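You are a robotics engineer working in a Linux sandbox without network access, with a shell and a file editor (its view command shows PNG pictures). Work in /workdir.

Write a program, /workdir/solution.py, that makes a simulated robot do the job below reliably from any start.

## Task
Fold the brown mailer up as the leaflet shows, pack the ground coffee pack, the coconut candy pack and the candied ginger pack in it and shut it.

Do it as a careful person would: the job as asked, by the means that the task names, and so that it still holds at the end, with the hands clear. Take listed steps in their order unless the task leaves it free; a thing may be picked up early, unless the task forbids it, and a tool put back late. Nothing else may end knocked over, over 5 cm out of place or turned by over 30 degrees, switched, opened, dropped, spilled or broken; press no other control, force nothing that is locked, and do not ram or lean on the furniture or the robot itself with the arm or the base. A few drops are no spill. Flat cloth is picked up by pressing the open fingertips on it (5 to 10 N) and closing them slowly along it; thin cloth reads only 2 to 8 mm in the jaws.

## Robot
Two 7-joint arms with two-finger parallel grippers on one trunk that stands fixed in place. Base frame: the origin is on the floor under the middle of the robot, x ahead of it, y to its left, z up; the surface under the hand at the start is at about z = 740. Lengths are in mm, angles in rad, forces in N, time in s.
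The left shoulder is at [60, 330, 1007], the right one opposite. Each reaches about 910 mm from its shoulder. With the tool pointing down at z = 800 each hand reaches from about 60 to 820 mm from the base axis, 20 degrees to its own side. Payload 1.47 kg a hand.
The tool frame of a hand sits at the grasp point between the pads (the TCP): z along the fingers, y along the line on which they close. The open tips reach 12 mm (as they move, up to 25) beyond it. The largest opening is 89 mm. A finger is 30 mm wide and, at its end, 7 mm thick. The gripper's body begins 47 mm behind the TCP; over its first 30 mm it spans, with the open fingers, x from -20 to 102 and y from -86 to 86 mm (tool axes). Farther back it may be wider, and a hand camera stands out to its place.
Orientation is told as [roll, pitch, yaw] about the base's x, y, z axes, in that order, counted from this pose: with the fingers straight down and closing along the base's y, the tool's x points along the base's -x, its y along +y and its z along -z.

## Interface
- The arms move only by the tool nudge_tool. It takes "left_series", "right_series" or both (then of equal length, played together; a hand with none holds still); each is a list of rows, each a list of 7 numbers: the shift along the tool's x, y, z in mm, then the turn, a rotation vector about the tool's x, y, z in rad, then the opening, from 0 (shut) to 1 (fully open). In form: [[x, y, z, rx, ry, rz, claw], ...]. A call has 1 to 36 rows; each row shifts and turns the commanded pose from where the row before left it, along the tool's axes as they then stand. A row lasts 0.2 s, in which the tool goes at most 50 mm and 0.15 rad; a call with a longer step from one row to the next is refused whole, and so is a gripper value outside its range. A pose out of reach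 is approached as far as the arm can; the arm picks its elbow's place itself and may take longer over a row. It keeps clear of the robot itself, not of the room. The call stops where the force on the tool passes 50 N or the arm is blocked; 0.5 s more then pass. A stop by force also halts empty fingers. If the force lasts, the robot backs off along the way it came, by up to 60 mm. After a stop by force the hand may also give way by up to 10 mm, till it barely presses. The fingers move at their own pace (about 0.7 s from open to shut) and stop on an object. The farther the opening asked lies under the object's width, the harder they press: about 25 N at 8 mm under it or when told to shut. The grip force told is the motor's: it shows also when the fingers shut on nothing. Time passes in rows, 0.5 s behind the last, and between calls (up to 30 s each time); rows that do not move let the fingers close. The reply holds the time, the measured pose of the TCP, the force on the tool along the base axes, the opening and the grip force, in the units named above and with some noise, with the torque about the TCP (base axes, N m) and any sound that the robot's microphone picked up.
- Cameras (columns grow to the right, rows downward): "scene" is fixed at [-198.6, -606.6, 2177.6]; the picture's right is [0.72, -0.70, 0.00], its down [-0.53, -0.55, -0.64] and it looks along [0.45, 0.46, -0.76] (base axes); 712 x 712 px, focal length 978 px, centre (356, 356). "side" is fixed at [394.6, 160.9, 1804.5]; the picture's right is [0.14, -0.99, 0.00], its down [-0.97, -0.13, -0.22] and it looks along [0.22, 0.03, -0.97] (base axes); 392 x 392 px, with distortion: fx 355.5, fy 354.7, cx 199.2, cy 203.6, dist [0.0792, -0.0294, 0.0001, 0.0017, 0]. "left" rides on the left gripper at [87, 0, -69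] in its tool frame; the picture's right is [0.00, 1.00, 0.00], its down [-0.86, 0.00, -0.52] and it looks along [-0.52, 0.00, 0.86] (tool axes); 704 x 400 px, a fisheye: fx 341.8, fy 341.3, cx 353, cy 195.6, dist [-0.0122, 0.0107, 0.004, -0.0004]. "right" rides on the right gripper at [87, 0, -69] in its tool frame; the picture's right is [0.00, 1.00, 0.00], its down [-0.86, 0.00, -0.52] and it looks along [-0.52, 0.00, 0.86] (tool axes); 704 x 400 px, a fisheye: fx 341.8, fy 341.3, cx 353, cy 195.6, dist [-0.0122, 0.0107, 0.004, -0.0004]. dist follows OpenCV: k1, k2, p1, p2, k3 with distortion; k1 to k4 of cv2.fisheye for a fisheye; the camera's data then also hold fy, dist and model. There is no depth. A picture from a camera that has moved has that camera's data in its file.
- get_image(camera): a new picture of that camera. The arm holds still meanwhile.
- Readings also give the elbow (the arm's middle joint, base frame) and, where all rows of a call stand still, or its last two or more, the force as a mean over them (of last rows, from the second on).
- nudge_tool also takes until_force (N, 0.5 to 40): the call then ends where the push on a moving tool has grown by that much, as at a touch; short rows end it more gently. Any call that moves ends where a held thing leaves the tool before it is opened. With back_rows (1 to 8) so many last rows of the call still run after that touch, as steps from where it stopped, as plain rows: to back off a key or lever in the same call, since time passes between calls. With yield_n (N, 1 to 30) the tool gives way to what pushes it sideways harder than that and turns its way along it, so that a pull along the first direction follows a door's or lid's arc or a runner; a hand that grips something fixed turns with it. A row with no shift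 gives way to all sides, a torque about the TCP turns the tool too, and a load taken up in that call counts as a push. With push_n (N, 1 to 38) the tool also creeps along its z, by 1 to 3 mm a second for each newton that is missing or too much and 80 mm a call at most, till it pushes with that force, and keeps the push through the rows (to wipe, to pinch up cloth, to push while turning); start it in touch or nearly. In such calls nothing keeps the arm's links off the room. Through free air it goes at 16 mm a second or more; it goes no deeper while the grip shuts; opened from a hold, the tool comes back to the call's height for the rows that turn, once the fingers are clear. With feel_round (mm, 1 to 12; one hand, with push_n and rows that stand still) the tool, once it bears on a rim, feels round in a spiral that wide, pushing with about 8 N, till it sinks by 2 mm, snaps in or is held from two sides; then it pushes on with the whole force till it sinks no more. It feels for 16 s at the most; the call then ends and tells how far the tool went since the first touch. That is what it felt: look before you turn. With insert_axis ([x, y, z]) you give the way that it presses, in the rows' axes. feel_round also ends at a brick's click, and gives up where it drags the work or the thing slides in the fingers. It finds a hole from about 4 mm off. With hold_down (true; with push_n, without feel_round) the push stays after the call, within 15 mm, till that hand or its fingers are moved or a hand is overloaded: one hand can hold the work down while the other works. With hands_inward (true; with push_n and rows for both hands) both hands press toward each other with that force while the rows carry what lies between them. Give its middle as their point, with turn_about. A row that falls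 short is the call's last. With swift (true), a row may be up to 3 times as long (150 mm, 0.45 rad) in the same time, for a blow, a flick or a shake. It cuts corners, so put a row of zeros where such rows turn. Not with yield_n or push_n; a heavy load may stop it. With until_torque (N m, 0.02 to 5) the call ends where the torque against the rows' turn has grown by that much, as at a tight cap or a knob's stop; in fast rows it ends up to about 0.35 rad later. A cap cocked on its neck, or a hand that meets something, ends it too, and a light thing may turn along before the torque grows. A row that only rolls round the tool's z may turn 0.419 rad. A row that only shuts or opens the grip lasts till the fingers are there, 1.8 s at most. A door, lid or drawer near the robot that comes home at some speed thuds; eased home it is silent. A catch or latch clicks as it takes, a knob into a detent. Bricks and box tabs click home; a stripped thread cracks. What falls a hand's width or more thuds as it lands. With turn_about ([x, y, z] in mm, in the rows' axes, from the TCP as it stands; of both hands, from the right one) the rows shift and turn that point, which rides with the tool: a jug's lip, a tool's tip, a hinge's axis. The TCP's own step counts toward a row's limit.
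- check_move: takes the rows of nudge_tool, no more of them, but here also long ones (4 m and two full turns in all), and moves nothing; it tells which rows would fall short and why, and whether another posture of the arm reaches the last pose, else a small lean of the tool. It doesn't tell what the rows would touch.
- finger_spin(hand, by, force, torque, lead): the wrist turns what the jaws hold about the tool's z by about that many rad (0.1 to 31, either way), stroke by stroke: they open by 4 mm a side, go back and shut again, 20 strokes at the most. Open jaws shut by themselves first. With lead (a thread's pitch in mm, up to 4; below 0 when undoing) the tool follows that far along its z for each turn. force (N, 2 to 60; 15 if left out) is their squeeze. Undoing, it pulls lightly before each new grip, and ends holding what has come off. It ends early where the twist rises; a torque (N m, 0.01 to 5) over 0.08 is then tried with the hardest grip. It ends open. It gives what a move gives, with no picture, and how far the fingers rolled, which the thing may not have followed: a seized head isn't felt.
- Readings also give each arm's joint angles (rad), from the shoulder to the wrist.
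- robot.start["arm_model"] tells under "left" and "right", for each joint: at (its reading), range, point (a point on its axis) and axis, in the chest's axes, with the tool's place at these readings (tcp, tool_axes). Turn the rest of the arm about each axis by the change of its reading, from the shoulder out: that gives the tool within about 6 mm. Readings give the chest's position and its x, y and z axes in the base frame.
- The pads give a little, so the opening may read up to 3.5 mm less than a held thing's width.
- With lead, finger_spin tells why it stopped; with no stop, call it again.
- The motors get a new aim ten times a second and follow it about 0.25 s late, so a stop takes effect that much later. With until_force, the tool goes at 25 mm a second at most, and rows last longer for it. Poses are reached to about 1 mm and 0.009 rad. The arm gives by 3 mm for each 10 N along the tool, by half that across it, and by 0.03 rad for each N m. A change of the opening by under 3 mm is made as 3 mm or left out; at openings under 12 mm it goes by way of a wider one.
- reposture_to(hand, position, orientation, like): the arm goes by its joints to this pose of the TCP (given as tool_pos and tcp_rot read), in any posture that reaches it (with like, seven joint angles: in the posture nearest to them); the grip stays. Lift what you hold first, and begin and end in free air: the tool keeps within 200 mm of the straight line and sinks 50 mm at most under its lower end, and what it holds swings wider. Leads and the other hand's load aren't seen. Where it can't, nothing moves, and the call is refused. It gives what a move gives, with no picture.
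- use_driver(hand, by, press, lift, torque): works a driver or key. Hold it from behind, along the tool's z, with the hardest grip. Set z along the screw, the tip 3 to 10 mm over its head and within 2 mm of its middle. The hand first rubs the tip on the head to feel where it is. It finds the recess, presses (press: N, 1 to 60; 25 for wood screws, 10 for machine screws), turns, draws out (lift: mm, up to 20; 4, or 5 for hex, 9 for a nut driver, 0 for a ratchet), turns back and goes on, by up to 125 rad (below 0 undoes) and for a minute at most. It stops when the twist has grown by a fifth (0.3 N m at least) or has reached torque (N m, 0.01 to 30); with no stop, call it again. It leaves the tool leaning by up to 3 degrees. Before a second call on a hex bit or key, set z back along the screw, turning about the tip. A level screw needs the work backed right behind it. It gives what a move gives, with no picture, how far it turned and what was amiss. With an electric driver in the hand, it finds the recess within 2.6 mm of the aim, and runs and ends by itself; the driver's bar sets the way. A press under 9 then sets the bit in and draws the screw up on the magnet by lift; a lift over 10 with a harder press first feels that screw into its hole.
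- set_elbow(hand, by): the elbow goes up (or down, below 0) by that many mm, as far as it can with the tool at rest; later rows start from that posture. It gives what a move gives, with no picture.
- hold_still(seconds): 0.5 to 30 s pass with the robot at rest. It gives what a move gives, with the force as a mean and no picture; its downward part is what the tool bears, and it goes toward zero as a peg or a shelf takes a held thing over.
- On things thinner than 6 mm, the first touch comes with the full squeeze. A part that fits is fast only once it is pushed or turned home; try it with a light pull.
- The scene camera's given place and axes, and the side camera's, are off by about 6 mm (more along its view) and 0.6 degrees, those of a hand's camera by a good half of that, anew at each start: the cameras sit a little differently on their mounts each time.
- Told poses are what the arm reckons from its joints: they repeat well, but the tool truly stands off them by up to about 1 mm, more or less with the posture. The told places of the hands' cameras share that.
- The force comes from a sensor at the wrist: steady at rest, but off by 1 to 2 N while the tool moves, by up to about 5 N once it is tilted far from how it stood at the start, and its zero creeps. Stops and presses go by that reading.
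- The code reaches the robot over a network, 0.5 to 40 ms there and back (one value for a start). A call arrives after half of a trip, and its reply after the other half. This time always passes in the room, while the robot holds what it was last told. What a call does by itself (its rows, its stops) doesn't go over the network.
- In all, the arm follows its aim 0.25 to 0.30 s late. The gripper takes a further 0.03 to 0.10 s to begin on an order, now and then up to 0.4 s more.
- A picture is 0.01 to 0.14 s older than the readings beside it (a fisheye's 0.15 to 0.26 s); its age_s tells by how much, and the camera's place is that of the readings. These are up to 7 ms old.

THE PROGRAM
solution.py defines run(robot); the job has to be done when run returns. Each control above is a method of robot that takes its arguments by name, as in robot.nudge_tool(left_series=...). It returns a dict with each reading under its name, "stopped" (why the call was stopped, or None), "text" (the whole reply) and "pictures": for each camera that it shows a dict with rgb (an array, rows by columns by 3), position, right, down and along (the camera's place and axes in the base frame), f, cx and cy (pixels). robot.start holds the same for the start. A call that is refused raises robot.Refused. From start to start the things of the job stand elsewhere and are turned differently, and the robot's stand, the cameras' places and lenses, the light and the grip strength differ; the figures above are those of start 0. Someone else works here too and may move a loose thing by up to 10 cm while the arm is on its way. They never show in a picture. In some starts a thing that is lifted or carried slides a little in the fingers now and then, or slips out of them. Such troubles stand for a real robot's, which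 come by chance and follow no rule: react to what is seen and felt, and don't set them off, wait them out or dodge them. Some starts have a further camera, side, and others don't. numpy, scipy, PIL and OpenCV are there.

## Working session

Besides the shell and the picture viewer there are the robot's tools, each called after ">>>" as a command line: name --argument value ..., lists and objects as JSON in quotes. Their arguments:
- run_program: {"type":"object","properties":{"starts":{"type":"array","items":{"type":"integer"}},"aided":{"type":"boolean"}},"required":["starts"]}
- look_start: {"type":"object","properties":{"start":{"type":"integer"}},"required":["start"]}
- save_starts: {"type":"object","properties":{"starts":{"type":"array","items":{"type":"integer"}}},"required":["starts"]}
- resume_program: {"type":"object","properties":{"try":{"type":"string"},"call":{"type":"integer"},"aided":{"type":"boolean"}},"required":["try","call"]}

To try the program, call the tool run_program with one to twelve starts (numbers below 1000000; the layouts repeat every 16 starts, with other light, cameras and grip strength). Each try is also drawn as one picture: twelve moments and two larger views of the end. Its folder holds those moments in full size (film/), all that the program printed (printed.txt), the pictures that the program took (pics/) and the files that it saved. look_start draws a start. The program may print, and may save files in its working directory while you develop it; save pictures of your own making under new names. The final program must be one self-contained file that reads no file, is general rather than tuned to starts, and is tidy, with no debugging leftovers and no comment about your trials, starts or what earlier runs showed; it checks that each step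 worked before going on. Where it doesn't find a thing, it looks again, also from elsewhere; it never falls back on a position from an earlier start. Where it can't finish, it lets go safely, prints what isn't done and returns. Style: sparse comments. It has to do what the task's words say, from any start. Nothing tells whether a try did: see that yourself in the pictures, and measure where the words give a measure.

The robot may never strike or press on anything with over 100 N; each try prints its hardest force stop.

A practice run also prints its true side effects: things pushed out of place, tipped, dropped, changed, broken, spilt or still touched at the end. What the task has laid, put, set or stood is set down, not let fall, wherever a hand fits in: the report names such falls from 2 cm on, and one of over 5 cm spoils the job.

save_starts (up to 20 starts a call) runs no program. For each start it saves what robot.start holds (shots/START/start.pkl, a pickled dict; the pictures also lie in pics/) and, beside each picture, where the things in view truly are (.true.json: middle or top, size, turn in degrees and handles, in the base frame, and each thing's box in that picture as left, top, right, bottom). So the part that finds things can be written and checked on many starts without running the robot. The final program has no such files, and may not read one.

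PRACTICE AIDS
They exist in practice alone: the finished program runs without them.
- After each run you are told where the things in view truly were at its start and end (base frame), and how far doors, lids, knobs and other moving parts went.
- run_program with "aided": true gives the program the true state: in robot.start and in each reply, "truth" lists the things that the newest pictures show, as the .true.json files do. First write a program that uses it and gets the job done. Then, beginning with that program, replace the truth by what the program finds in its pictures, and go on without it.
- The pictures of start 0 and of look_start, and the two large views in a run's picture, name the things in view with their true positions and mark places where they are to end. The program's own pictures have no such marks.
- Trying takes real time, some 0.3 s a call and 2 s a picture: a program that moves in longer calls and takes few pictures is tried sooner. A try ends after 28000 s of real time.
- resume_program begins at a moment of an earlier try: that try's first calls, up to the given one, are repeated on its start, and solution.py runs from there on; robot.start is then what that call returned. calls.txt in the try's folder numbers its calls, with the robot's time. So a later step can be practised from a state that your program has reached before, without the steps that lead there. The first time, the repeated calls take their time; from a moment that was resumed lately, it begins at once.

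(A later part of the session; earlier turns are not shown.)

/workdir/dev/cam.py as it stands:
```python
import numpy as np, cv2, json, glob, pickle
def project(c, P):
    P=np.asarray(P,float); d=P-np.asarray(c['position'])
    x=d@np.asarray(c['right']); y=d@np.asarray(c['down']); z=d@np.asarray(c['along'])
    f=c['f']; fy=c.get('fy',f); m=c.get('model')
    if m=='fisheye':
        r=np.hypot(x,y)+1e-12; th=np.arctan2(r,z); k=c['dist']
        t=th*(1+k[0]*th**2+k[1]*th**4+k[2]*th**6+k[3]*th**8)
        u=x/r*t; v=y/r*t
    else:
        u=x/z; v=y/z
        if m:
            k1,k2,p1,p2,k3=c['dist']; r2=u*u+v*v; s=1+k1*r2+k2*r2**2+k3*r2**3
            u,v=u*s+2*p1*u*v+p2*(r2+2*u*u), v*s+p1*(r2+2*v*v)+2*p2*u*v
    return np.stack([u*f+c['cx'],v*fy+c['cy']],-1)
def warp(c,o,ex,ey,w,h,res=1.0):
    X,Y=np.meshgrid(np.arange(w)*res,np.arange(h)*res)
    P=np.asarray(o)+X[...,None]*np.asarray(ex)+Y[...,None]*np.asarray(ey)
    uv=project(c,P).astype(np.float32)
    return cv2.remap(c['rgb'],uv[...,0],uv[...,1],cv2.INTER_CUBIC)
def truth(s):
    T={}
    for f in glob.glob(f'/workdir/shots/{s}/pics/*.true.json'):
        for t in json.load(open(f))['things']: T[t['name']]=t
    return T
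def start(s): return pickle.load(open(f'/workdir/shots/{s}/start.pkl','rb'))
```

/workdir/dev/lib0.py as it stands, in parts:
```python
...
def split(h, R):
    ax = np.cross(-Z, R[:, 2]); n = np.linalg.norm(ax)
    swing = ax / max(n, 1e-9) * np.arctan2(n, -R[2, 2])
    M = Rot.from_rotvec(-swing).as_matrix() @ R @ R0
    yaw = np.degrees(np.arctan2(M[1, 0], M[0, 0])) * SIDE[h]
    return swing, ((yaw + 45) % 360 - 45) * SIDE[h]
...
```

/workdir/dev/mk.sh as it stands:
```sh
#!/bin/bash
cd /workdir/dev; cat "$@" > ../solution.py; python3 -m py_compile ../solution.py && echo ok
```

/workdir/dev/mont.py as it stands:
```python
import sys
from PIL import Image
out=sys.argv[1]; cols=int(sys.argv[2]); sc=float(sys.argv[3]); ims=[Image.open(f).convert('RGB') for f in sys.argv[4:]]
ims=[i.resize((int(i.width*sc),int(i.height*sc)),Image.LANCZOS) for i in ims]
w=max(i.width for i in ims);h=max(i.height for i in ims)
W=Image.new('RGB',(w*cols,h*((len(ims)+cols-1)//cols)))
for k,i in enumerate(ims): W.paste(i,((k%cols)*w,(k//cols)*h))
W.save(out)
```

View /workdir/start0/pics/000_scene.png

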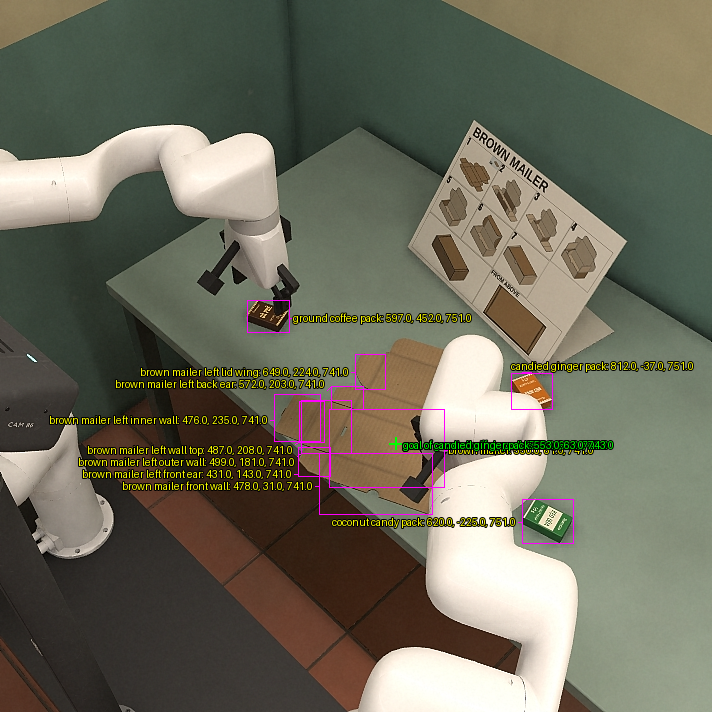

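```bash
cd /workdir; python3 -c "
import sys; sys.path.insert(0,'dev')
from cam import *
T=truth(7)
for k,v in T.items(): print(k, {a:b for a,b in v.items() if a not in('name','box')})
"; ls pics runs/015_start7 runs/015_start7/pics | head -80; python3 -c "
import pickle; s=pickle.load(open('/workdir/shots/7/start.pkl','rb')); print(s.keys()); print(s['arm_model'])"
```

```text
brown mailer {'centre': [572.0, 72.0, 741.0], 'size': [206.0, 103.0, 3.0], 'yaw': -87.0, 'tilt': 0, 'foot_top_z': [740.0, 743.0]}
ground coffee pack {'centre': [580.0, 370.0, 751.0], 'size': [44.0, 70.0, 22.0], 'yaw': 35.0, 'tilt': 0, 'foot_top_z': [740.0, 762.0]}
brown mailer inside {'top': [576.0, 72.0, 743.0], 'size': [162.0, 76.0], 'yaw': -87.0}
coconut candy pack {'centre': [694.0, -144.0, 751.0], 'size': [44.0, 70.0, 22.0], 'yaw': -159.0, 'tilt': 0, 'foot_top_z': [740.0, 762.0]}
candied ginger pack {'centre': [524.0, -211.0, 751.0], 'size': [44.0, 70.0, 22.0], 'yaw': 161.0, 'tilt': 0, 'foot_top_z': [740.0, 762.0]}
brown mailer left inner wall {'centre': [564.0, 261.0, 741.0], 'handles': [[563.0, 279.0, 741.0]], 'moves': 'turns', 'axis': [1.0, 0.04, 0.0], 'pivot': [565.0, 235.0, 741.0], 'now': 0.0, 'shut_open': [90.0, 0.0]}
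brown mailer left wall top {'centre': [565.0, 232.0, 741.0], 'moves': 'turns', 'axis': [1.0, 0.04, 0.0], 'pivot': [566.0, 228.0, 741.0], 'now': -0.0, 'shut_open': [90.0, 0.0]}
brown mailer left back ear {'centre': [644.0, 198.0, 741.0], 'handles': [[639.0, 215.0, 741.0]], 'moves': 'turns', 'axis': [1.0, 0.04, 0.0], 'pivot': [647.0, 175.0, 741.0], 'now': 0.0, 'shut_open': [90.0, 0.0]}
brown mailer left outer wall {'centre': [567.0, 202.0, 741.0], 'moves': 'turns', 'axis': [1.0, 0.04, 0.0], 'pivot': [568.0, 175.0, 741.0], 'now': -0.0, 'shut_open': [90.0, 0.0]}
brown mailer left lid wing {'centre': [722.0, 190.0, 741.0], 'handles': [[732.0, 207.0, 741.0]], 'moves': 'turns', 'axis': [1.0, 0.04, 0.0], 'pivot': [721.0, 171.0, 741.0], 'now': 0.0, 'shut_open': [90.0, 0.0]}
brown mailer left front ear {'centre': [490.0, 191.0, 741.0], 'handles': [[494.0, 208.0, 741.0]], 'moves': 'turns', 'axis': [1.0, 0.04, 0.0], 'pivot': [489.0, 168.0, 741.0], 'now': -0.0, 'shut_open': [90.0, 0.0]}
brown mailer back wall {'centre': [650.0, 76.0, 741.0], 'moves': 'turns', 'axis': [0.04, -1.0, 0.0], 'pivot': [624.0, 74.0, 741.0], 'now': -0.0, 'shut_open': [90.0, 0.0]}
brown mailer lid {'centre': [727.0, 79.0, 741.0], 'moves': 'turns', 'axis': [0.04, -1.0, 0.0], 'pivot': [677.0, 77.0, 741.0], 'now': -0.0, 'shut_open': [90.0, 0.0]}
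brown mailer front wall {'centre': [495.0, 69.0, 741.0], 'moves': 'turns', 'axis': [-0.04, 1.0, 0.0], 'pivot': [521.0, 70.0, 741.0], 'now': 0.0, 'shut_open': [90.0, 0.0]}
brown mailer right front ear {'centre': [501.0, -53.0, 741.0], 'handles': [[506.0, -70.0, 741.0]], 'moves': 'turns', 'axis': [-1.0, -0.04, 0.0], 'pivot': [498.0, -31.0, 741.0], 'now': -0.0, 'shut_open': [90.0, 0.0]}
brown mailer tuck flap {'centre': [799.0, 82.0, 741.0], 'handles': [[814.0, 83.0, 741.0]], 'moves': 'turns', 'axis': [0.04, -1.0, 0.0], 'pivot': [776.0, 81.0, 741.0], 'now': -0.0, 'shut_open': [90.0, 0.0]}
pics:
all_scene.png
blank.png
leaf.png
m.png

runs/015_start7:
calls.txt
film
film.png
pics
printed.txt
solution.py

runs/015_start7/pics:
000_left.json
000_left.png
000_right.json
000_right.png
000_scene.json
000_scene.png
000_side.json
000_side.png
007_scene.json
007_scene.png
010_scene.json
010_scene.png
012_scene.json
012_scene.png
014_scene.json
014_scene.png
016_scene.json
016_scene.png
dict_keys(['stopped', 'text', 't', 'left_tool_pos', 'left_tcp_rot', 'left_wrist_force', 'left_torque', 'left_gripper_width', 'left_grip_force', 'left_joint angles', 'left_elbow', 'right_tool_pos', 'right_tcp_rot', 'right_wrist_force', 'right_torque', 'right_gripper_width', 'right_grip_force', 'right_joint angles', 'right_elbow', 'chest position', 'chest axes', 'pictures', 'arm_model'])
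{'left': {'at': [-0.50702, 0.39933, 0.795, 1.59907, -0.29548, 1.26868, -2.8037], 'range': [[-3.05433, 3.05433], [-2.02458, 2.05949], [-3.05433, 3.05433], [-0.05236, 3.15905], [-3.05433, 3.05433], [-1.65806, 3.10669], [-3.05433, 3.05433]], 'point': [[60.0, 330.0, 0.0], [60.0, 330.0, 0.0], [159.6, 385.3, 269.9], [207.4, 369.0, 255.7], [544.2, 274.8, 224.3], [544.2, 274.8, 224.3], [615.9, 249.7, 127.2]], 'axis': [[0.0, 0.0, -1.0], [-0.4856, 0.8742, 0.0], [-0.3399, -0.1888, -0.9213], [0.2348, 0.9316, -0.2775], [-0.9007, 0.3159, 0.2983], [0.3311, 0.9436, 0.0004], [0.0007, -0.0007, 1.0]], 'slides': [False, False, False, False, False, False, False], 'tcp': [615.8, 249.8, -22.6], 'tool_axes': [[-1.0, -0.0004, 0.0007], [-0.0004, 1.0, 0.0007], [-0.0007, 0.0007, -1.0]]}, 'right': {'at': [1.49034, -0.40509, -0.88174, 2.0087, -0.31398, 1.40604, -2.43753], 'range': [[-3.05433, 3.05433], [-2.02458, 2.05949], [-3.05433, 3.05433], [-0.05236, 3.15905], [-3.05433, 3.05433], [-1.65806, 3.10669], [-3.05433, 3.05433]], 'point': [[60.0, -330.0, 0.0], [60.0, -330.0, 0.0], [50.7, -445.1, 269.3], [93.6, -417.8, 282.4], [376.0, -209.8, 299.4], [376.0, -209.8, 299.4], [434.1, -160.6, 202.5]], 'axis': [[0.0, 0.0, 1.0], [-0.9968, 0.0804, 0.0], [-0.0317, -0.3928, 0.9191], [-0.5767, 0.7582, 0.3042], [0.7527, 0.6379, -0.1628], [-0.6466, 0.7628, -0.0007], [0.0013, 0.0003, -1.0]], 'slides': [False, False, False, False, False, False, False], 'tcp': [434.3, -160.6, 52.7], 'tool_axes': [[-1.0, 0.001, -0.0013], [0.001, 1.0, 0.0003], [0.0013, 0.0003, -1.0]]}}
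```

View /workdir/pics/leaf.png

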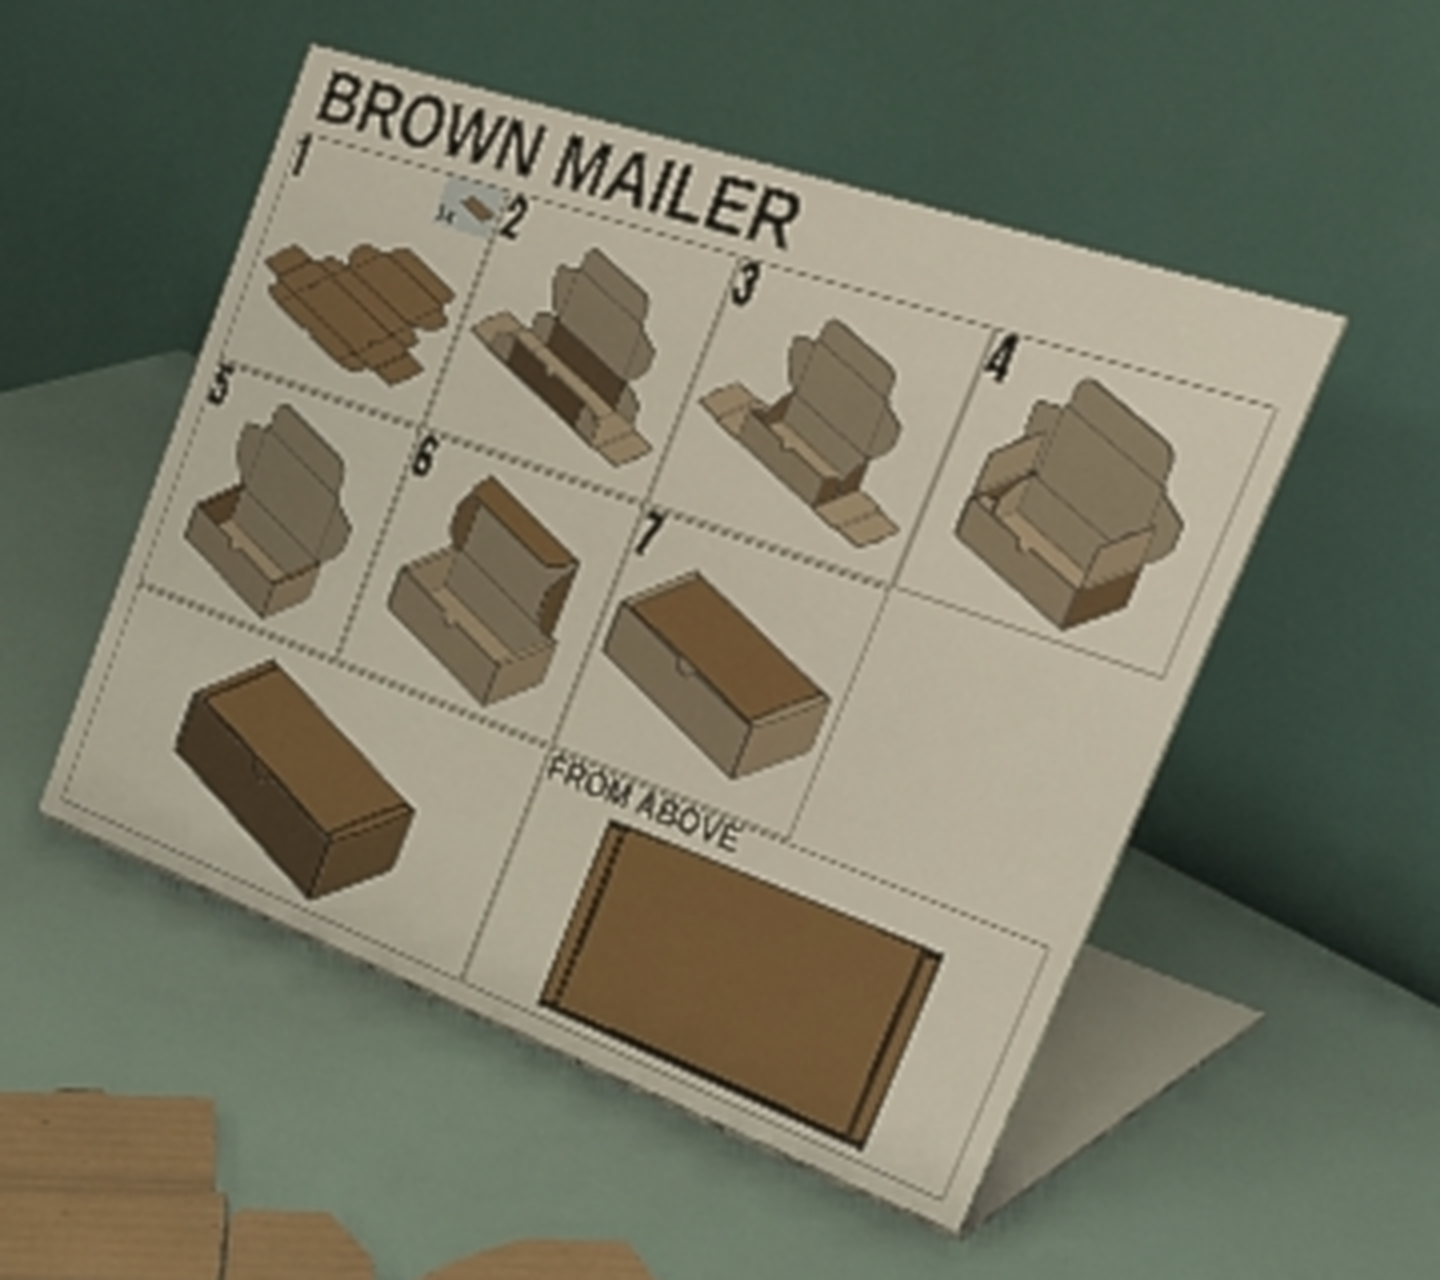

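View /workdir/pics/blank.png

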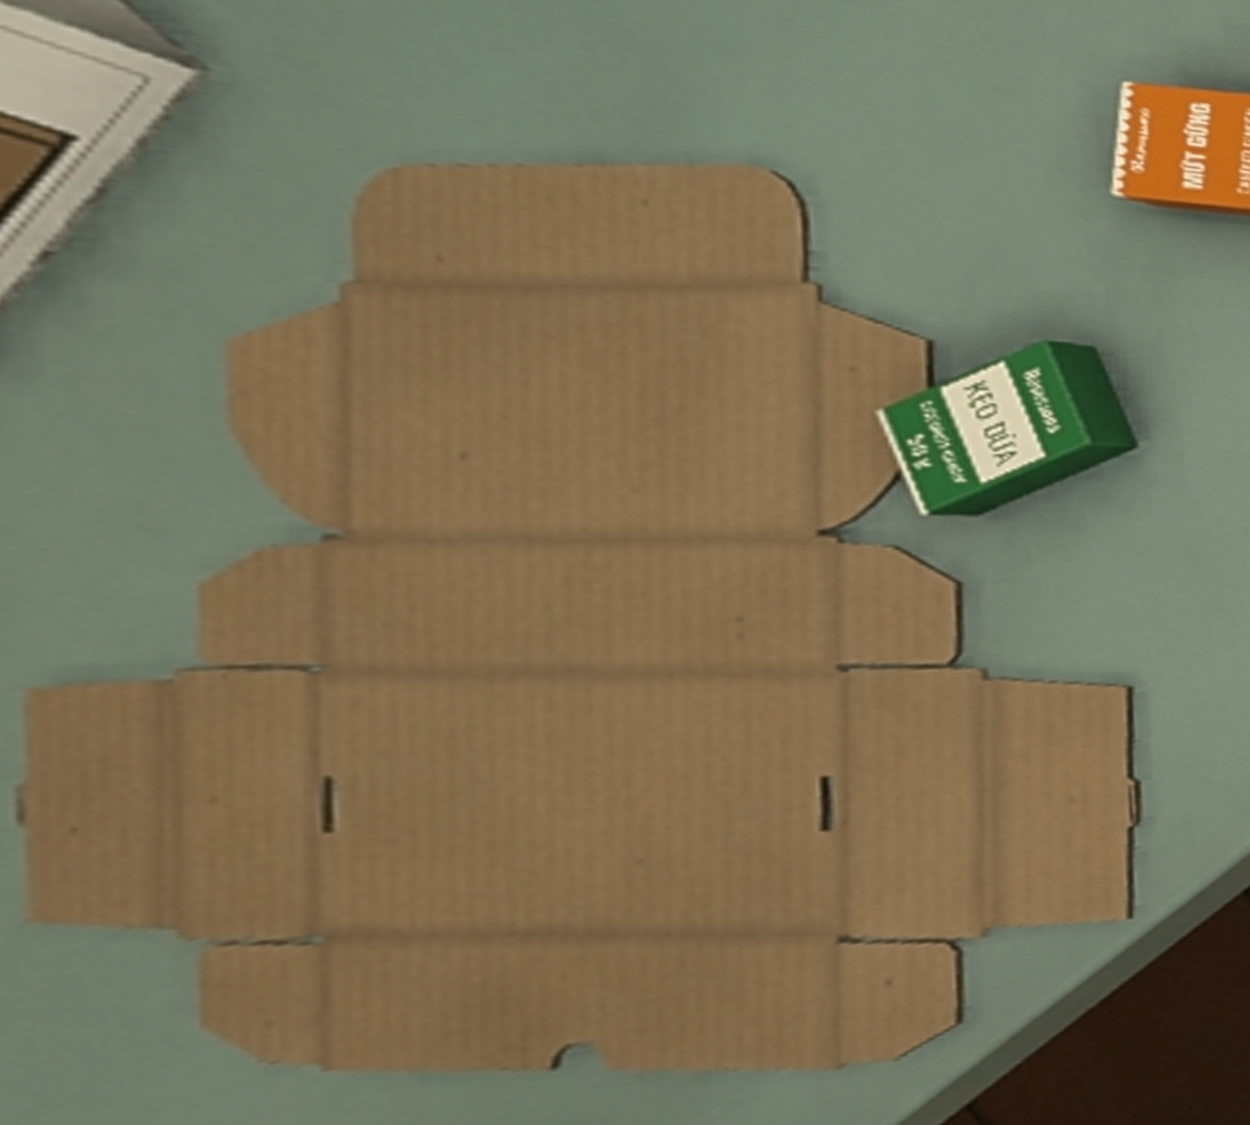

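View /workdir/pics/all_scene.png

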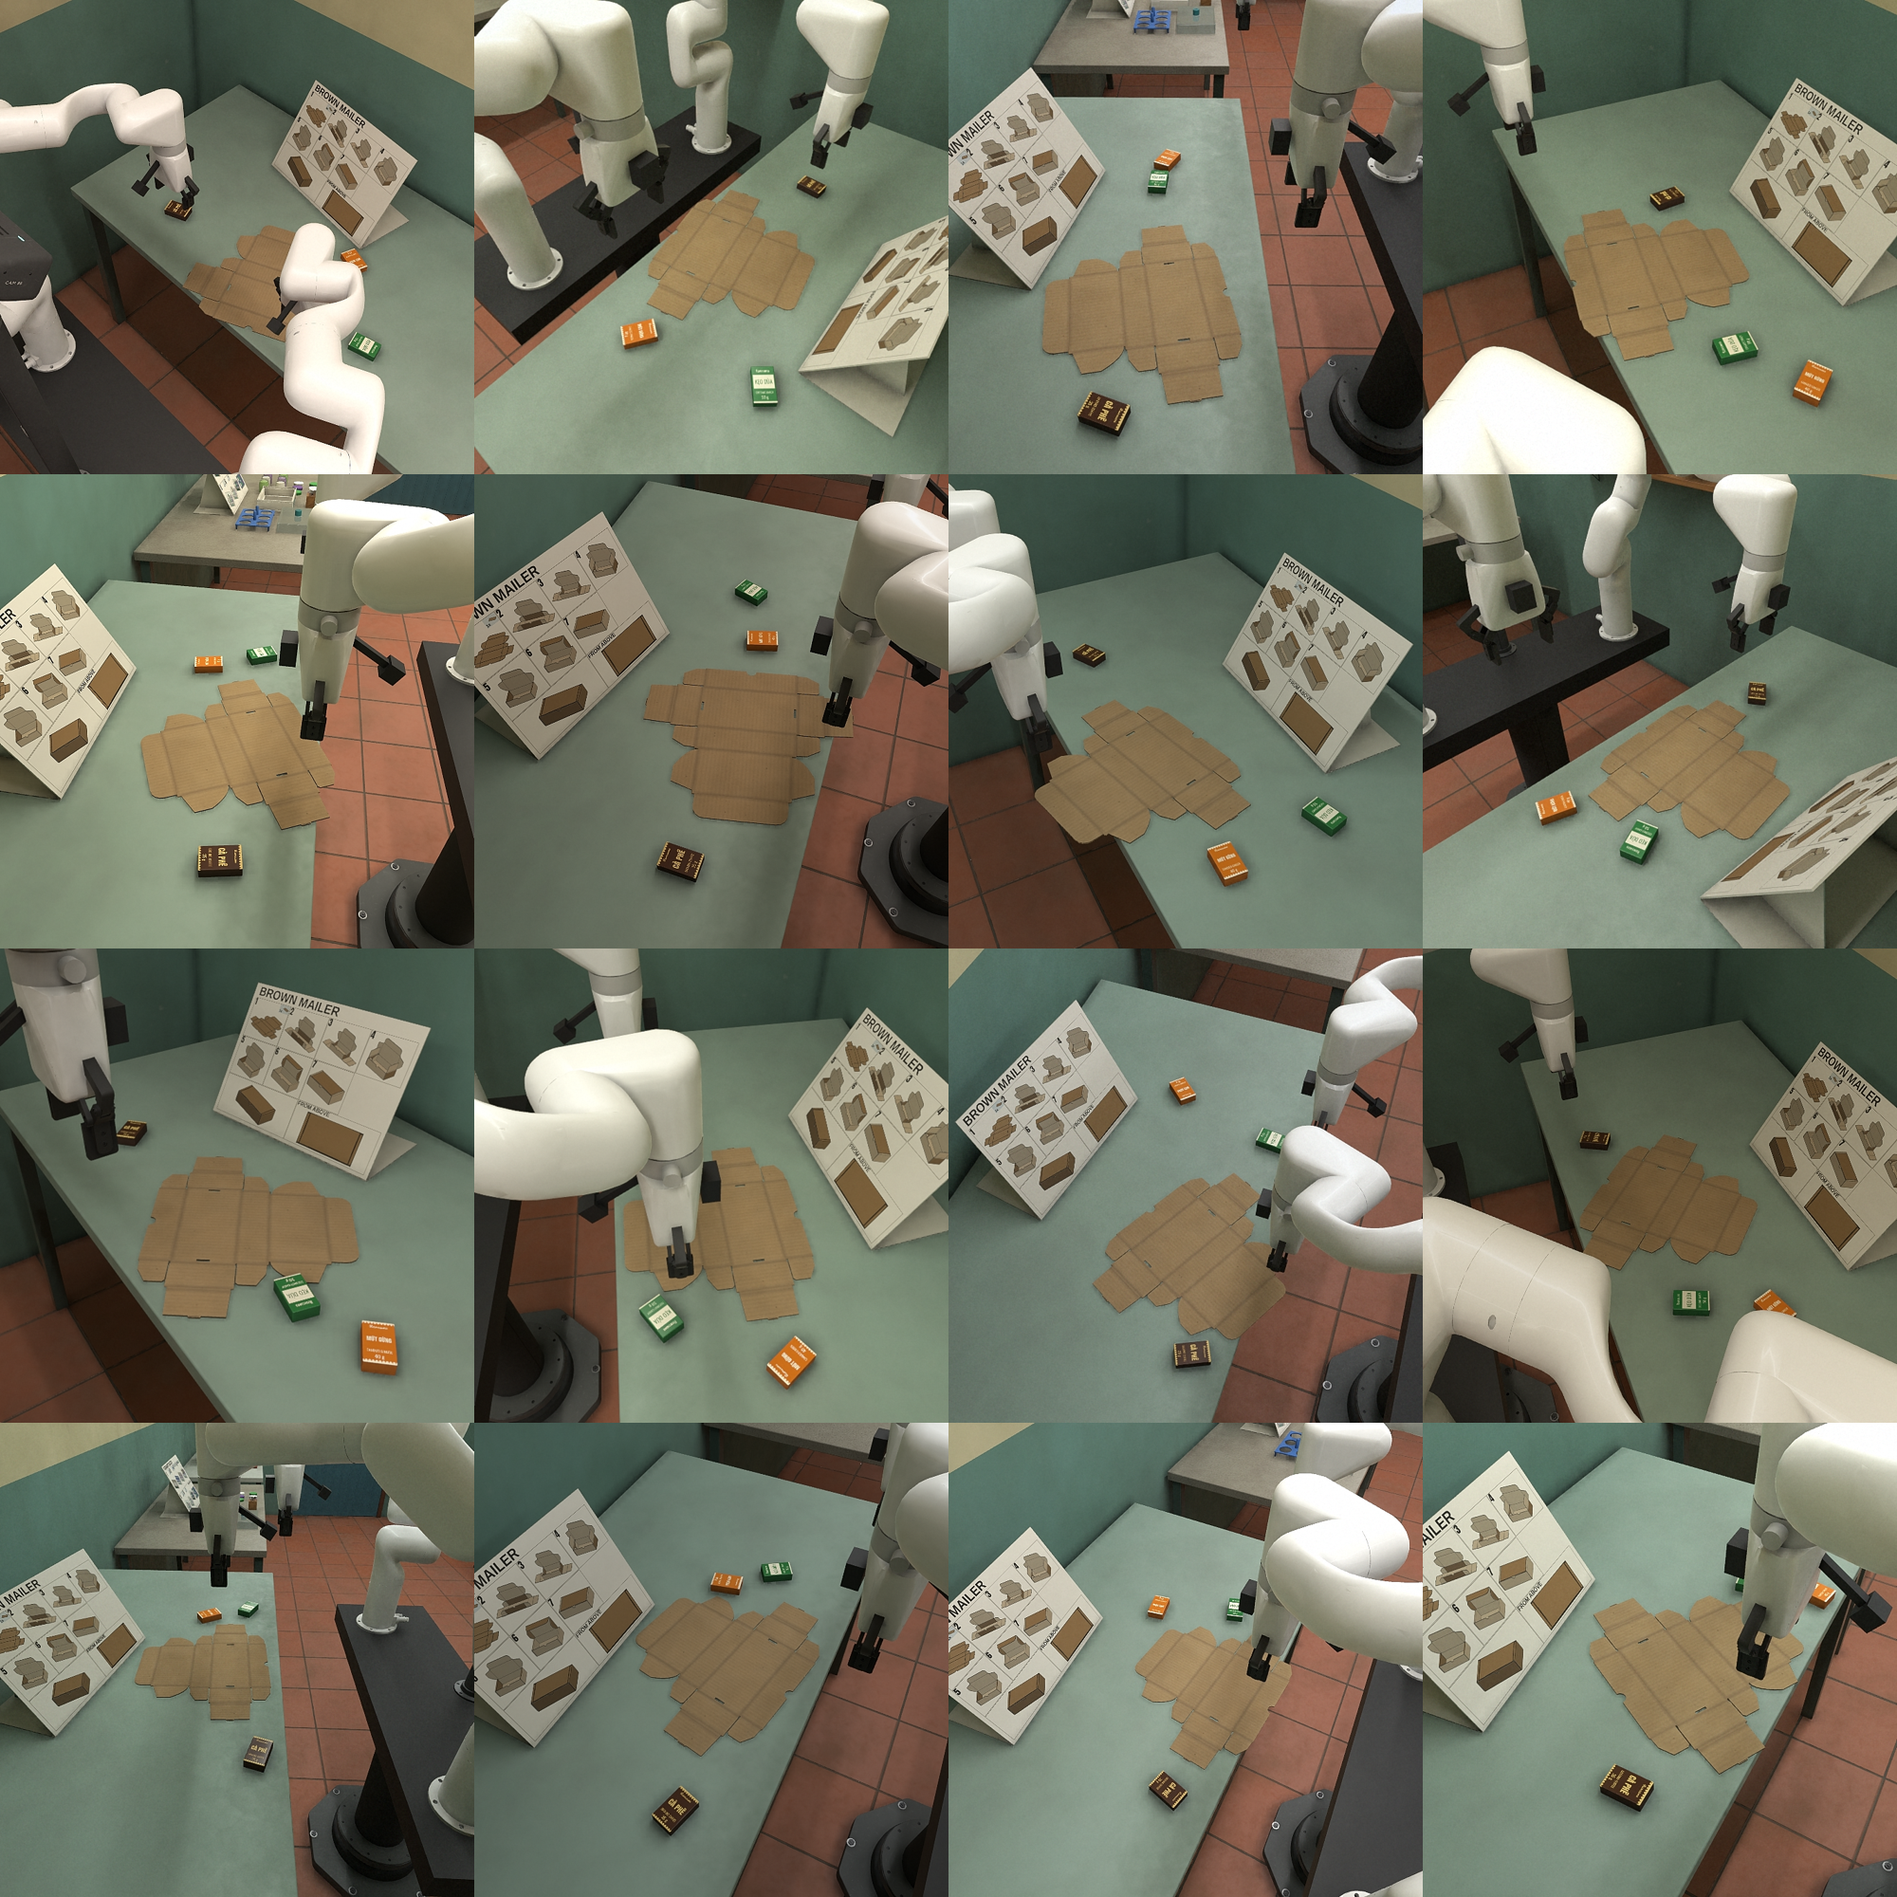

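```bash
cd /workdir
cat dev/grip.py | head -30; cat runs/012_start7/calls.txt | head -30; cat runs/012_start7/printed.txt | head -20; python3 - <<'EOF'
import json
for n in ('left','right'):
    pass
import pickle
s=pickle.load(open('/workdir/shots/7/start.pkl','rb'))
print({k:v for k,v in s['pictures']['left'].items() if k!='rgb'})
EOF
```

```text
from cam import *
from PIL import Image
import glob
fs=sorted(f for f in glob.glob('../runs/003_start7/pics/*left.png') if '000_' not in f)
out=[]
for f,p,k in zip(fs,[(500,-61.4,851.6),(499,-60.6,851.6),(499,-60.6,851.6)],range(3)):
    c=json.load(open(f[:-3]+'json')); c['rgb']=np.array(Image.open(f).convert('RGB'))
    c['rgb']=(255*(c['rgb']/255.)**0.6).astype(np.uint8)
    im=warp(c,np.array(p)+(110,0,210),(-1,0,0),(0,0,-1),550,625,0.4)
    for x in range(-100,101,20):
        cv2.line(im,(int((110+x)/.4),0),(int((110+x)/.4),625),(0,255,255),1); cv2.putText(im,str(x),(int((110+x)/.4)+2,620),0,.4,(255,0,0))
    for z in range(-200,41,20):
        cv2.line(im,(0,int((210+z)/.4)),(550,int((210+z)/.4)),(0,255,255),1); cv2.putText(im,str(z),(0,int((210+z)/.4)-2),0,.4,(255,0,0))
    out.append(im)
Image.fromarray(np.hstack(out)).save('../pics/m.png')
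1 3.2 s nudge_tool
2 4.2 s nudge_tool
3 5.5 s nudge_tool
4 9.9 s nudge_tool
5 9.9 s get_image
6 11.7 s nudge_tool
7 11.7 s get_image
8 12.6 s nudge_tool
9 16.0 s nudge_tool
10 16.9 s nudge_tool
11 18.3 s nudge_tool
12 18.3 s get_image
13 20.7 s nudge_tool
14 23.6 s nudge_tool
15 25.1 s nudge_tool
16 25.1 s get_image
17 26.2 s nudge_tool
18 26.3 s get_image
19 27.6 s nudge_tool
20 27.7 s get_image
21 29.2 s nudge_tool
22 29.3 s get_image
23 31.2 s nudge_tool
24 31.3 s get_image
25 33.5 s nudge_tool
26 33.5 s get_image
27 36.0 s nudge_tool
28 36.1 s get_image
29 38.2 s nudge_tool
30 38.3 s get_image
[3] press t=6 l: p[574.3 126.4 759. ] e[0. 0. 0.] F[-1.7  1.2  7.4] w89.2 r: p[ 434.  -160.4 1059.8] e[-0.2  0.   0.1] F[0.3 0.  0.1] w88.8
[4] drag t=10 l: p[501.4 126.8 758.1] e[0. 0. 0.] F[2.4 0.3 6.9] w90.0 r: p[ 434.  -160.4 1059.8] e[-0.2  0.   0.1] F[0.2 0.1 0.2] w88.8
[5]  520 72 741 -86 0 row=0
[6] drag t=12 l: p[478.6 126.8 758.1] e[0. 0. 0.] F[2.4 0.2 7.3] w90.4 r: p[ 434.1 -160.4 1059.7] e[-0.1  0.   0. ] F[ 0.1 -0.1  0. ] w88.8
[7]  503 72 741 -85 0 row=0
  stop: stopped in row 1 (left hand): the held thing left the tool; the commanded pose is now the measured one
[11] press t=18 l: p[515.3  72.8 756.4] e[0. 0. 0.] F[-7.9  4.1 24.9] w89.2 r: p[ 433.7 -160.8 1059.9] e[-0.5 -0.4  0.2] F[0.3 0.  0. ] w88.8
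[12]  503 72 741 -85 0 row=0
[14]  t=24 l: p[515.5  72.6 756.3] e[ 0.2 -0.2 -0.1] F[-6.9  3.  24.6] w89.2 r: p[382.2  25.8 737.9] e[-0.2 -0.2  0.1] F[ 0.2 -0.5 -0.3] w0.0
F [ 1.3 -2.5 -4.8][16] 15 506 71 743 -85 2 bw=2 fw=14 low=0 row=0
[18] rel 506 71 741 -85 0 bw=0 fw=5 low=0 row=0
F [ 1.1 -3.8 -4.7][20] 30 507 71 744 -84 3 bw=3 fw=19 low=1 row=1
[22] rel 507 71 741 -84 0 bw=0 fw=6 low=1 row=1
F [ 0.4 -4.9 -2. ][24] 60 508 70 741 -84 0 bw=0 fw=50 low=1 row=1
[26] rel 508 70 741 -84 0 bw=0 fw=23 low=1 row=1
F [ 1.  -4.8  0.1][28] 90 508 70 741 -84 0 bw=0 fw=79 low=1 row=1
[30] rel 508 70 741 -84 0 bw=0 fw=38 low=1 row=1
F [ 0.8 -4.1  1.6][32] 110 508 70 741 -84 0 bw=0 fw=99 low=1 row=1
[34] rel 508 70 741 -84 0 bw=0 fw=49 low=1 row=1
F [-0.5 -2.7  3.5][36] 130 508 70 741 -84 0 bw=0 fw=121 low=1 row=1
{'position': array([ 529.5,  249.5, 1054. ]), 'right': array([ 9.e-04,  1.e+00, -3.e-04]), 'down': array([ 8.564e-01, -6.000e-04,  5.164e-01]), 'along': array([ 5.164e-01, -7.000e-04, -8.564e-01]), 'f': 341.8, 'cx': 353.0, 'cy': 195.6, 'fy': 341.3, 'dist': array([-0.0122,  0.0107,  0.004 , -0.0004]), 'model': 'fisheye', 'age_s': 0.245}
```

```bash
cd /workdir; ls runs/012_start7/film; python3 dev/mont.py pics/m.png 2 1 $(ls runs/012_start7/film/* | sed -n '3p;5p')
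```

```text
00_0s.png
01_10s.png
02_17s.png
03_24s.png
04_26s.png
05_29s.png
06_36s.png
07_41s.png
08_48s.png
09_55s.png
10_79s.png
11_79s.png
```

View /workdir/pics/m.png

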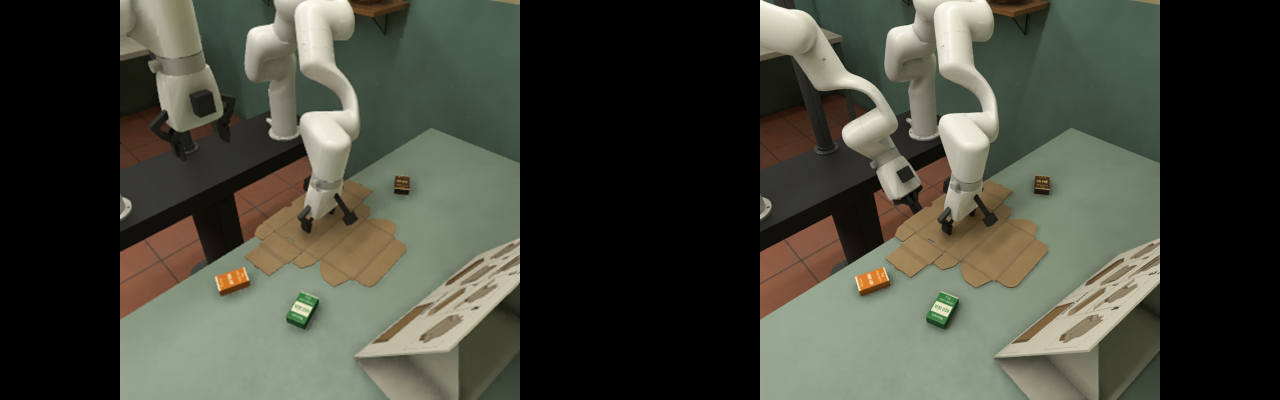

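```bash
cd /workdir; cat > dev/geo.py <<'EOF'
import re

import cv2
import numpy as np
from scipy import ndimage, optimize
from scipy.spatial.transform import Rotation

X, Y, Z = np.eye(3)
DOWN = np.diag([-1.0, 1.0, -1.0])
SIDE = {'left': -1, 'right': 1}
OTHER = {'left': 'right', 'right': 'left'}
TABLE = 740.0
JAWS = 88.9


def vec(*a):
    return np.array(a, float)


def unit(v):
    return np.asarray(v, float) / np.linalg.norm(v)


def sin(deg):
    return np.sin(np.radians(deg))


def cos(deg):
    return np.cos(np.radians(deg))


def rot(axis, deg):
    return Rotation.from_rotvec(unit(axis) * np.radians(deg)).as_matrix()


def frame(z, x):
    z = unit(z)
    x = unit(x - z * (x @ z))
    return np.column_stack([x, np.cross(z, x), z])


def reach(gap):
    """How far the fingertips stand out beyond the TCP at this opening."""
    return np.sqrt(55 ** 2 - (gap / 2 - 9) ** 2) - 29.95


# The mailer's own axes: x along the box, y towards the lid, z up from the table.
def _panels():
    def both(half):
        return half + [(-u, v) for u, v in half[::-1]]

    panels = {
        'base': (None, vec(0, 0, 0), X, both([(103, -52), (103, 52)])),
        'front': ('base', vec(0, -52, 1.5), -X, both([(0, -94), (7, -97), (10, -105), (100, -105), (100, -52)])),
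        'back': ('base', vec(0, 52, 1.5), X, both([(100, 52), (100, 105)])),
        'lid': ('back', vec(0, 105, 1.5), X, both([(92, 105), (92, 204)])),
        'tuck': ('lid', vec(0, 204, 1.5), X, both([(90, 204), (90, 235), (85, 247), (73, 252)])),
    }
    ear = [(100, 54), (146, 54), (149, 57), (149, 89), (123, 103), (100, 104)]
    wing = [(92, 107), (107, 110), (122, 122), (134, 140), (140, 156), (140, 182), (92, 198)]
    for side, s in SIDE.items():
        for name, parent, outline in (
                ('front ear', 'front', [(u, -v) for u, v in ear]),
                ('back ear', 'back', ear),
                ('wing', 'lid', wing),
                ('outer', 'base', [(103, -53), (156, -53), (156, 53), (103, 53)]),
                ('top', side + ' outer', [(156, -53), (163, -53), (163, 53), (156, 53)]),
                ('inner', side + ' top', [(163, -47), (215, -45), (215, 45), (163, 47)])):
            panels[f'{side} {name}'] = (parent, vec(s * outline[0][0], 0, 1.5), -s * Y, [(s * u, v) for u, v in outline])
    return panels


PANELS = _panels()


def folded(angles):
    """Turn and shift of each panel for these fold angles."""
    out = {}
    for name, (parent, hinge, axis, _) in PANELS.items():
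        R, t = out.get(parent, (np.eye(3), np.zeros(3)))
        turn = rot(axis, angles.get(name, 0))
        out[name] = R @ turn, t + R @ (hinge - turn @ hinge)
    return out
EOF
cat > dev/chk.py <<'EOF'
from geo import *
def samples():
    S={}
    for n,(_,_,_,poly) in PANELS.items():
        P=np.array(poly,np.float32); lo=P.min(0); hi=P.max(0)
        g=[(u,v) for u in np.arange(lo[0],hi[0],4) for v in np.arange(lo[1],hi[1],4) if cv2.pointPolygonTest(P,(float(u),float(v)),False)>=0]
        for a,b in zip(P,np.roll(P,-1,0)): g+=list(np.linspace(a,b,int(np.linalg.norm(b-a)/1.5)+2))
        g=np.array(g); S[n]=np.c_[g,np.full(len(g),1.5)]
    return S
S=samples()
def parts(w):
    L=reach(w); P={}
    for s,n in((1,'+'),(-1,'-')):
        def bx(x,y,z): return np.array([[x[0],min(s*y[0],s*y[1]),z[0]],[x[1],max(s*y[0],s*y[1]),z[1]]],float)
        P['tip'+n]=bx((-15,15),(w/2,w/2+6),(L-16,L)); P['rib'+n]=bx((-15,15),(w/2,w/2+12),(L-58,L-16)); P['knk'+n]=bx((-15,15),(w/2,max(48,w/2+42)),(-95,L-62))
    P['body']=np.array([[-30,-53,-150],[37,53,-42.]]); P['bbox']=np.array([[-57,-25,-118],[-35,25,-80.]])
    P['cam']=np.array([[70,-22,-103],[110,22,-65.]]); P['arm']=np.array([[37,-10,-125],[70,10,-90.]]); P['wrist']=np.array([[-45,-45,-270],[45,45,-150.]])
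    return P
def sd(q,b):
    d=np.maximum(b[0]-q,q-b[1]); return np.linalg.norm(np.maximum(d,0),axis=-1)+np.minimum(d.max(-1),0)
def corners(b): return np.array([[b[i,0],b[j,1],b[k,2]] for i in(0,1) for j in(0,1) for k in(0,1)])
def surf(b,st=8):
    g=np.stack(np.meshgrid(*[np.linspace(b[0,i],b[1,i],int((b[1,i]-b[0,i])/st)+2) for i in range(3)]),-1).reshape(-1,3); return g
def clear(pose,ang,edge=-1e3,other=None):
    p,R,w=pose; F=folded(ang); out={}
    Q={n:(S[n]@F[n][0].T+F[n][1]-p)@R for n in S}
    for k,b in parts(w).items():
        best=min((sd(q,b).min()-1.5,n) for n,q in Q.items())
        c=surf(b)@R.T+p; t=np.maximum(c[:,2],edge-c[:,1]).min()
        best=min(best,(t,'TABLE'))
        if other is not None:
            q=(c-other[0])@other[1]
            best=min(best,min((sd(q,b2).min(),'o.'+k2) for k2,b2 in parts(other[2]).items()))
        out[k]=best
    return out
def report(tag,pose,ang,edge=-1e3,other=None,lim=10):
    c=clear(pose,ang,edge,other)
    print(tag,' '.join(f'{k}:{n}={d:.0f}' for k,(d,n) in sorted(c.items(),key=lambda x:x[1][0]) if d<lim))
EOF
cd dev; python3 -c "
from chk import *
R=frame(-Z,-Y)
report('t',(vec(0,-10,3+reach(89)),R,89),{'front':87,'back':88})"
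```

```text
t tip+:base=0 tip-:base=0 body:front=7 bbox:lid=7
```

```bash
cd /workdir; cat > dev/arms.py <<'EOF'


class Trouble(Exception):
    pass


def swing_and_yaw(hand, R):
    """Splits an orientation into a tilt and a yaw that lies in this wrist's range."""
    axis = np.cross(-Z, R[:, 2])
    size = np.linalg.norm(axis)
    swing = axis / max(size, 1e-9) * np.arctan2(size, -R[2, 2])
    M = Rotation.from_rotvec(-swing).as_matrix() @ R @ DOWN
    yaw = -SIDE[hand] * np.degrees(np.arctan2(M[1, 0], M[0, 0]))
    return swing, -SIDE[hand] * ((yaw + 45) % 360 - 45)


def blend(hand, Ra, Rb, t):
    (sa, ya), (sb, yb) = swing_and_yaw(hand, Ra), swing_and_yaw(hand, Rb)
    return Rotation.from_rotvec(sa + (sb - sa) * t).as_matrix() @ rot(Z, ya + (yb - ya) * t) @ DOWN


class Arms:
    """Moves the hands through poses (place, axes, opening in mm) given in the base frame."""

    def __init__(self, robot):
        self.robot = robot
        self.last = {}
        self.note(robot.start)
        self.aim = {h: (*self.pose(h), min(self.gap(h), JAWS)) for h in SIDE}
        self.holding = set()

    def note(self, reply):
        self.last = {**self.last, **reply}
        return reply

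    def pose(self, hand):
        turn = Rotation.from_euler('xyz', self.last[hand + '_tcp_rot']).as_matrix()
        return vec(*self.last[hand + '_tool_pos']), turn @ DOWN

    def gap(self, hand):
        return self.last[hand + '_gripper_width']

    def force(self, hand):
        return vec(*self.last[hand + '_wrist_force'])

    def picture(self, camera):
        return self.note(self.robot.get_image(camera=camera))['pictures'][camera]

    def _poses(self, ways, step, turn):
        poses = {h: [self.aim[h]] for h in ways}
        for i in range(max(map(len, ways.values()))):
            legs, n = {}, 1
            for h, way in ways.items():
                a = poses[h][-1]
                b = [old if new is None else new for old, new in zip(a, way[min(i, len(way) - 1)])]
                turns = [blend(h, a[1], b[1], t) for t in np.linspace(0, 1, 5)]
                angle = 4 * max(Rotation.from_matrix(p.T @ q).magnitude() for p, q in zip(turns, turns[1:]))
                n = max(n, np.linalg.norm(b[0] - a[0]) / step, angle / turn)
                legs[h] = a, b
            n = int(np.ceil(n - 1e-6))
            for h, (a, b) in legs.items():
                poses[h] += [(a[0] + (b[0] - a[0]) * k / n, blend(h, a[1], b[1], k / n), b[2]) for k in range(1, n + 1)]
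        return {h: p[1:] for h, p in poses.items()}

    def move(self, ways, step=40, turn=0.13, wait=0, **options):
        """Runs each hand through its list of poses; None keeps a part. Returns why it stopped early, if it did."""
        ways = {**{h: [(None, None, None)] for h in self.holding}, **ways}
        poses = {h: p + p[-1:] * wait for h, p in self._poses(ways, step, turn).items()}
        done, total, again = 0, len(next(iter(poses.values()))), 3
        while done < total:
            series = {}
            for h, p in poses.items():
                run = [self.aim[h]] + p[done:done + 36]
                series[h + '_series'] = [
                    [*map(float, a[1].T @ (b[0] - a[0])), *map(float, Rotation.from_matrix(a[1].T @ b[1]).as_rotvec()),
                     float(np.clip(b[2] / JAWS, 0, 1))] for a, b in zip(run, run[1:])]
            reply = self.note(self.robot.nudge_tool(**series, **options))
            why = reply['stopped'] or next((s for s in reply['text'].split('\n') if 'out of reach' in s), None)
            if not why:
                done = min(done + 36, total)
                self.aim.update({h: p[done - 1] for h, p in poses.items()})
                continue
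            found = re.search(r'row (\d+)', why)
            row = min(done + int(found.group(1)) - 1, total - 1) if found else done
            for h, p in poses.items():
                self._resync(h, p[row][2])
            if 'held thing' not in why or not again:
                return why
            done, again = max(row - 1, 0), again - 1
        for h in poses:
            if 'push_n' in options:
                self._resync(h, self.aim[h][2])
            elif h not in self.holding and np.linalg.norm(self.force(h)) < 1:
                (p, R, gap), (seen, axes) = self.aim[h], self.pose(h)
                self.aim[h] = p + 0.6 * (seen - p), blend(h, R, axes, 0.5), gap
        return None

    def _resync(self, hand, gap):
        (p, R), F = self.pose(hand), self.force(hand)
        self.aim[hand] = p - F * vec(0.15, 0.15, 0.3) * (np.linalg.norm(F) > 2), R, gap

    def wait(self, seconds):
        self.move({h: [(None, None, None)] for h in SIDE}, wait=int(seconds * 5))

    def press(self, hand, pose, push):
        """Sets the fingertips down at this pose and presses straight down."""
        p, R, gap = pose
        self.move({hand: [(p + 3 * Z, R, gap)]}, wait=1)
        zero = self.force(hand)
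        outward = unit((p - vec(60, -330 * SIDE[hand], 0)) * vec(1, 1, 0))
        sink = -0.3 * (Z + 0.28 * outward)
        self.holding.add(hand)
        self.move({hand: [(p, R, gap), (p + sink * push / 2, R, gap)]}, step=3, wait=1)
        for _ in range(3):
            F = self.force(hand) - zero
            if abs(F[2] - push) < 0.15 * push:
                return
            shift = sink * (push - F[2]) + 0.15 * F * vec(1, 1, 0)
            self.move({hand: [(self.aim[hand][0] + shift, R, gap)]}, step=3, wait=1)

    def lift(self, hand, by=40):
        """Ends a press and raises the hand."""
        p, R = self.pose(hand)
        self.move({hand: [(p + Z, None, None)]}, step=4)
        self.holding.discard(hand)
        self.move({hand: [(p + by * Z, None, None)]})


class Mailer:
    """Where the mailer lies, and hand poses told in its axes."""

    def __init__(self, x, y, yaw):
        self.origin, self.yaw, self.axes = vec(x, y, TABLE), yaw, rot(Z, yaw)

    def at(self, point):
        return self.origin + self.axes @ point

    def tips(self, point, R, gap=0):
        """The pose with the middle between the fingertips at this point."""
        return self.at(point - R[:, 2] * reach(gap)), self.axes @ R, gap

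    def touch(self, point, normal, R):
        """The pose with the shut fingers' end against the face that has this outward normal."""
        n = R.T @ normal
        return self.tips(point + normal * (15 * abs(n[0]) + 6 * abs(n[1])), R)
EOF
cat > dev/aid.py <<'EOF'


np.set_printoptions(precision=1, suppress=True, linewidth=200)
TRUTH = {}
_note = Arms.note
_move = Arms.move
_n = [0]


def _noted(self, reply):
    _n[0] += 1
    tr = reply.get('truth') or []
    if isinstance(tr, dict): tr = tr['things']
    self.fresh = [t['name'].replace('brown mailer ', '') for t in tr]
    for n, t in zip(self.fresh, tr): TRUTH[n] = t
    if 'text' in reply and _n[0] > 1:
        ex = [l for l in reply['text'].split('\n') if not l.startswith(('t:', 'left_', 'right_', 'chest', 'stopped')) and 'allow a turn' not in l and 'picture' not in l and l.strip()]
        if ex: print(f'  [{_n[0] - 1}] note:', [e[:150] for e in ex])
        if reply.get('stopped') and 'as was asked' not in reply['stopped']: print(f'  [{_n[0] - 1}] stop:', reply['stopped'][:100])
    return _note(self, reply)


Arms.note = _noted


def true_box():
    m = TRUTH['brown mailer']
    return Mailer(*m['centre'][:2], m['yaw'])


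def ang(a, tag='', cams=('scene',)):
    fr = set()
    for c in cams: a.picture(c); fr |= set(a.fresh)
    m = TRUTH['brown mailer']
    ab = lambda n: ''.join(w[0] for w in n.split())
    print(f'[{_n[0] - 1}]', tag, *map(int, m['centre']), int(m['yaw']), m['tilt'], *[f"{ab(n)}={TRUTH[n]['now']:.0f}" for n in sorted(fr) if 'now' in TRUTH[n] and abs(TRUTH[n]['now']) > 1])
    return true_box()


def st(a, box, tag='', hands=('left', 'right')):
    print(f"[{_n[0] - 1}] {tag} t={a.last['t']:.0f}", *[f"{h[0]}: tip{box.axes.T @ (a.pose(h)[0] + a.pose(h)[1][:, 2] * reach(a.gap(h)) - box.origin)} F{box.axes.T @ a.force(h)} w{a.gap(h)}" for h in hands])
EOF
cat > dev/e8.py <<'EOF'


def run(robot):
    a = Arms(robot); box = ang(a, 'start')
    a.move({'right': [(vec(400, -300, 1000), DOWN, JAWS)]})
    R = frame(-Z, -X)
    for push, dyaw, d in ((10, 0, (-30, 0)), (10, 30, (0, 0)), (20, -30, (0, 0)), (5, 30, (0, 0)), (10, -30, (-30, 0))):
        site = vec(-103, 0, 3)
        a.move({'left': [box.tips(site + 30 * Z, R, JAWS)]})
        a.press('left', box.tips(site, R, JAWS), push); st(a, box, 'press', ['left'])
        p, Rw, g = a.aim['left']
        a.move({'left': [(p + vec(*d, 0), rot(Z, dyaw) @ Rw, g)]}, step=10, turn=0.06); st(a, box, 'drag', ['left'])
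        a.lift('left', 20)
        box = ang(a, f'{push} {dyaw} {d}')
EOF
dev/mk.sh geo.py arms.py aid.py e8.py
```

```text
ok
```

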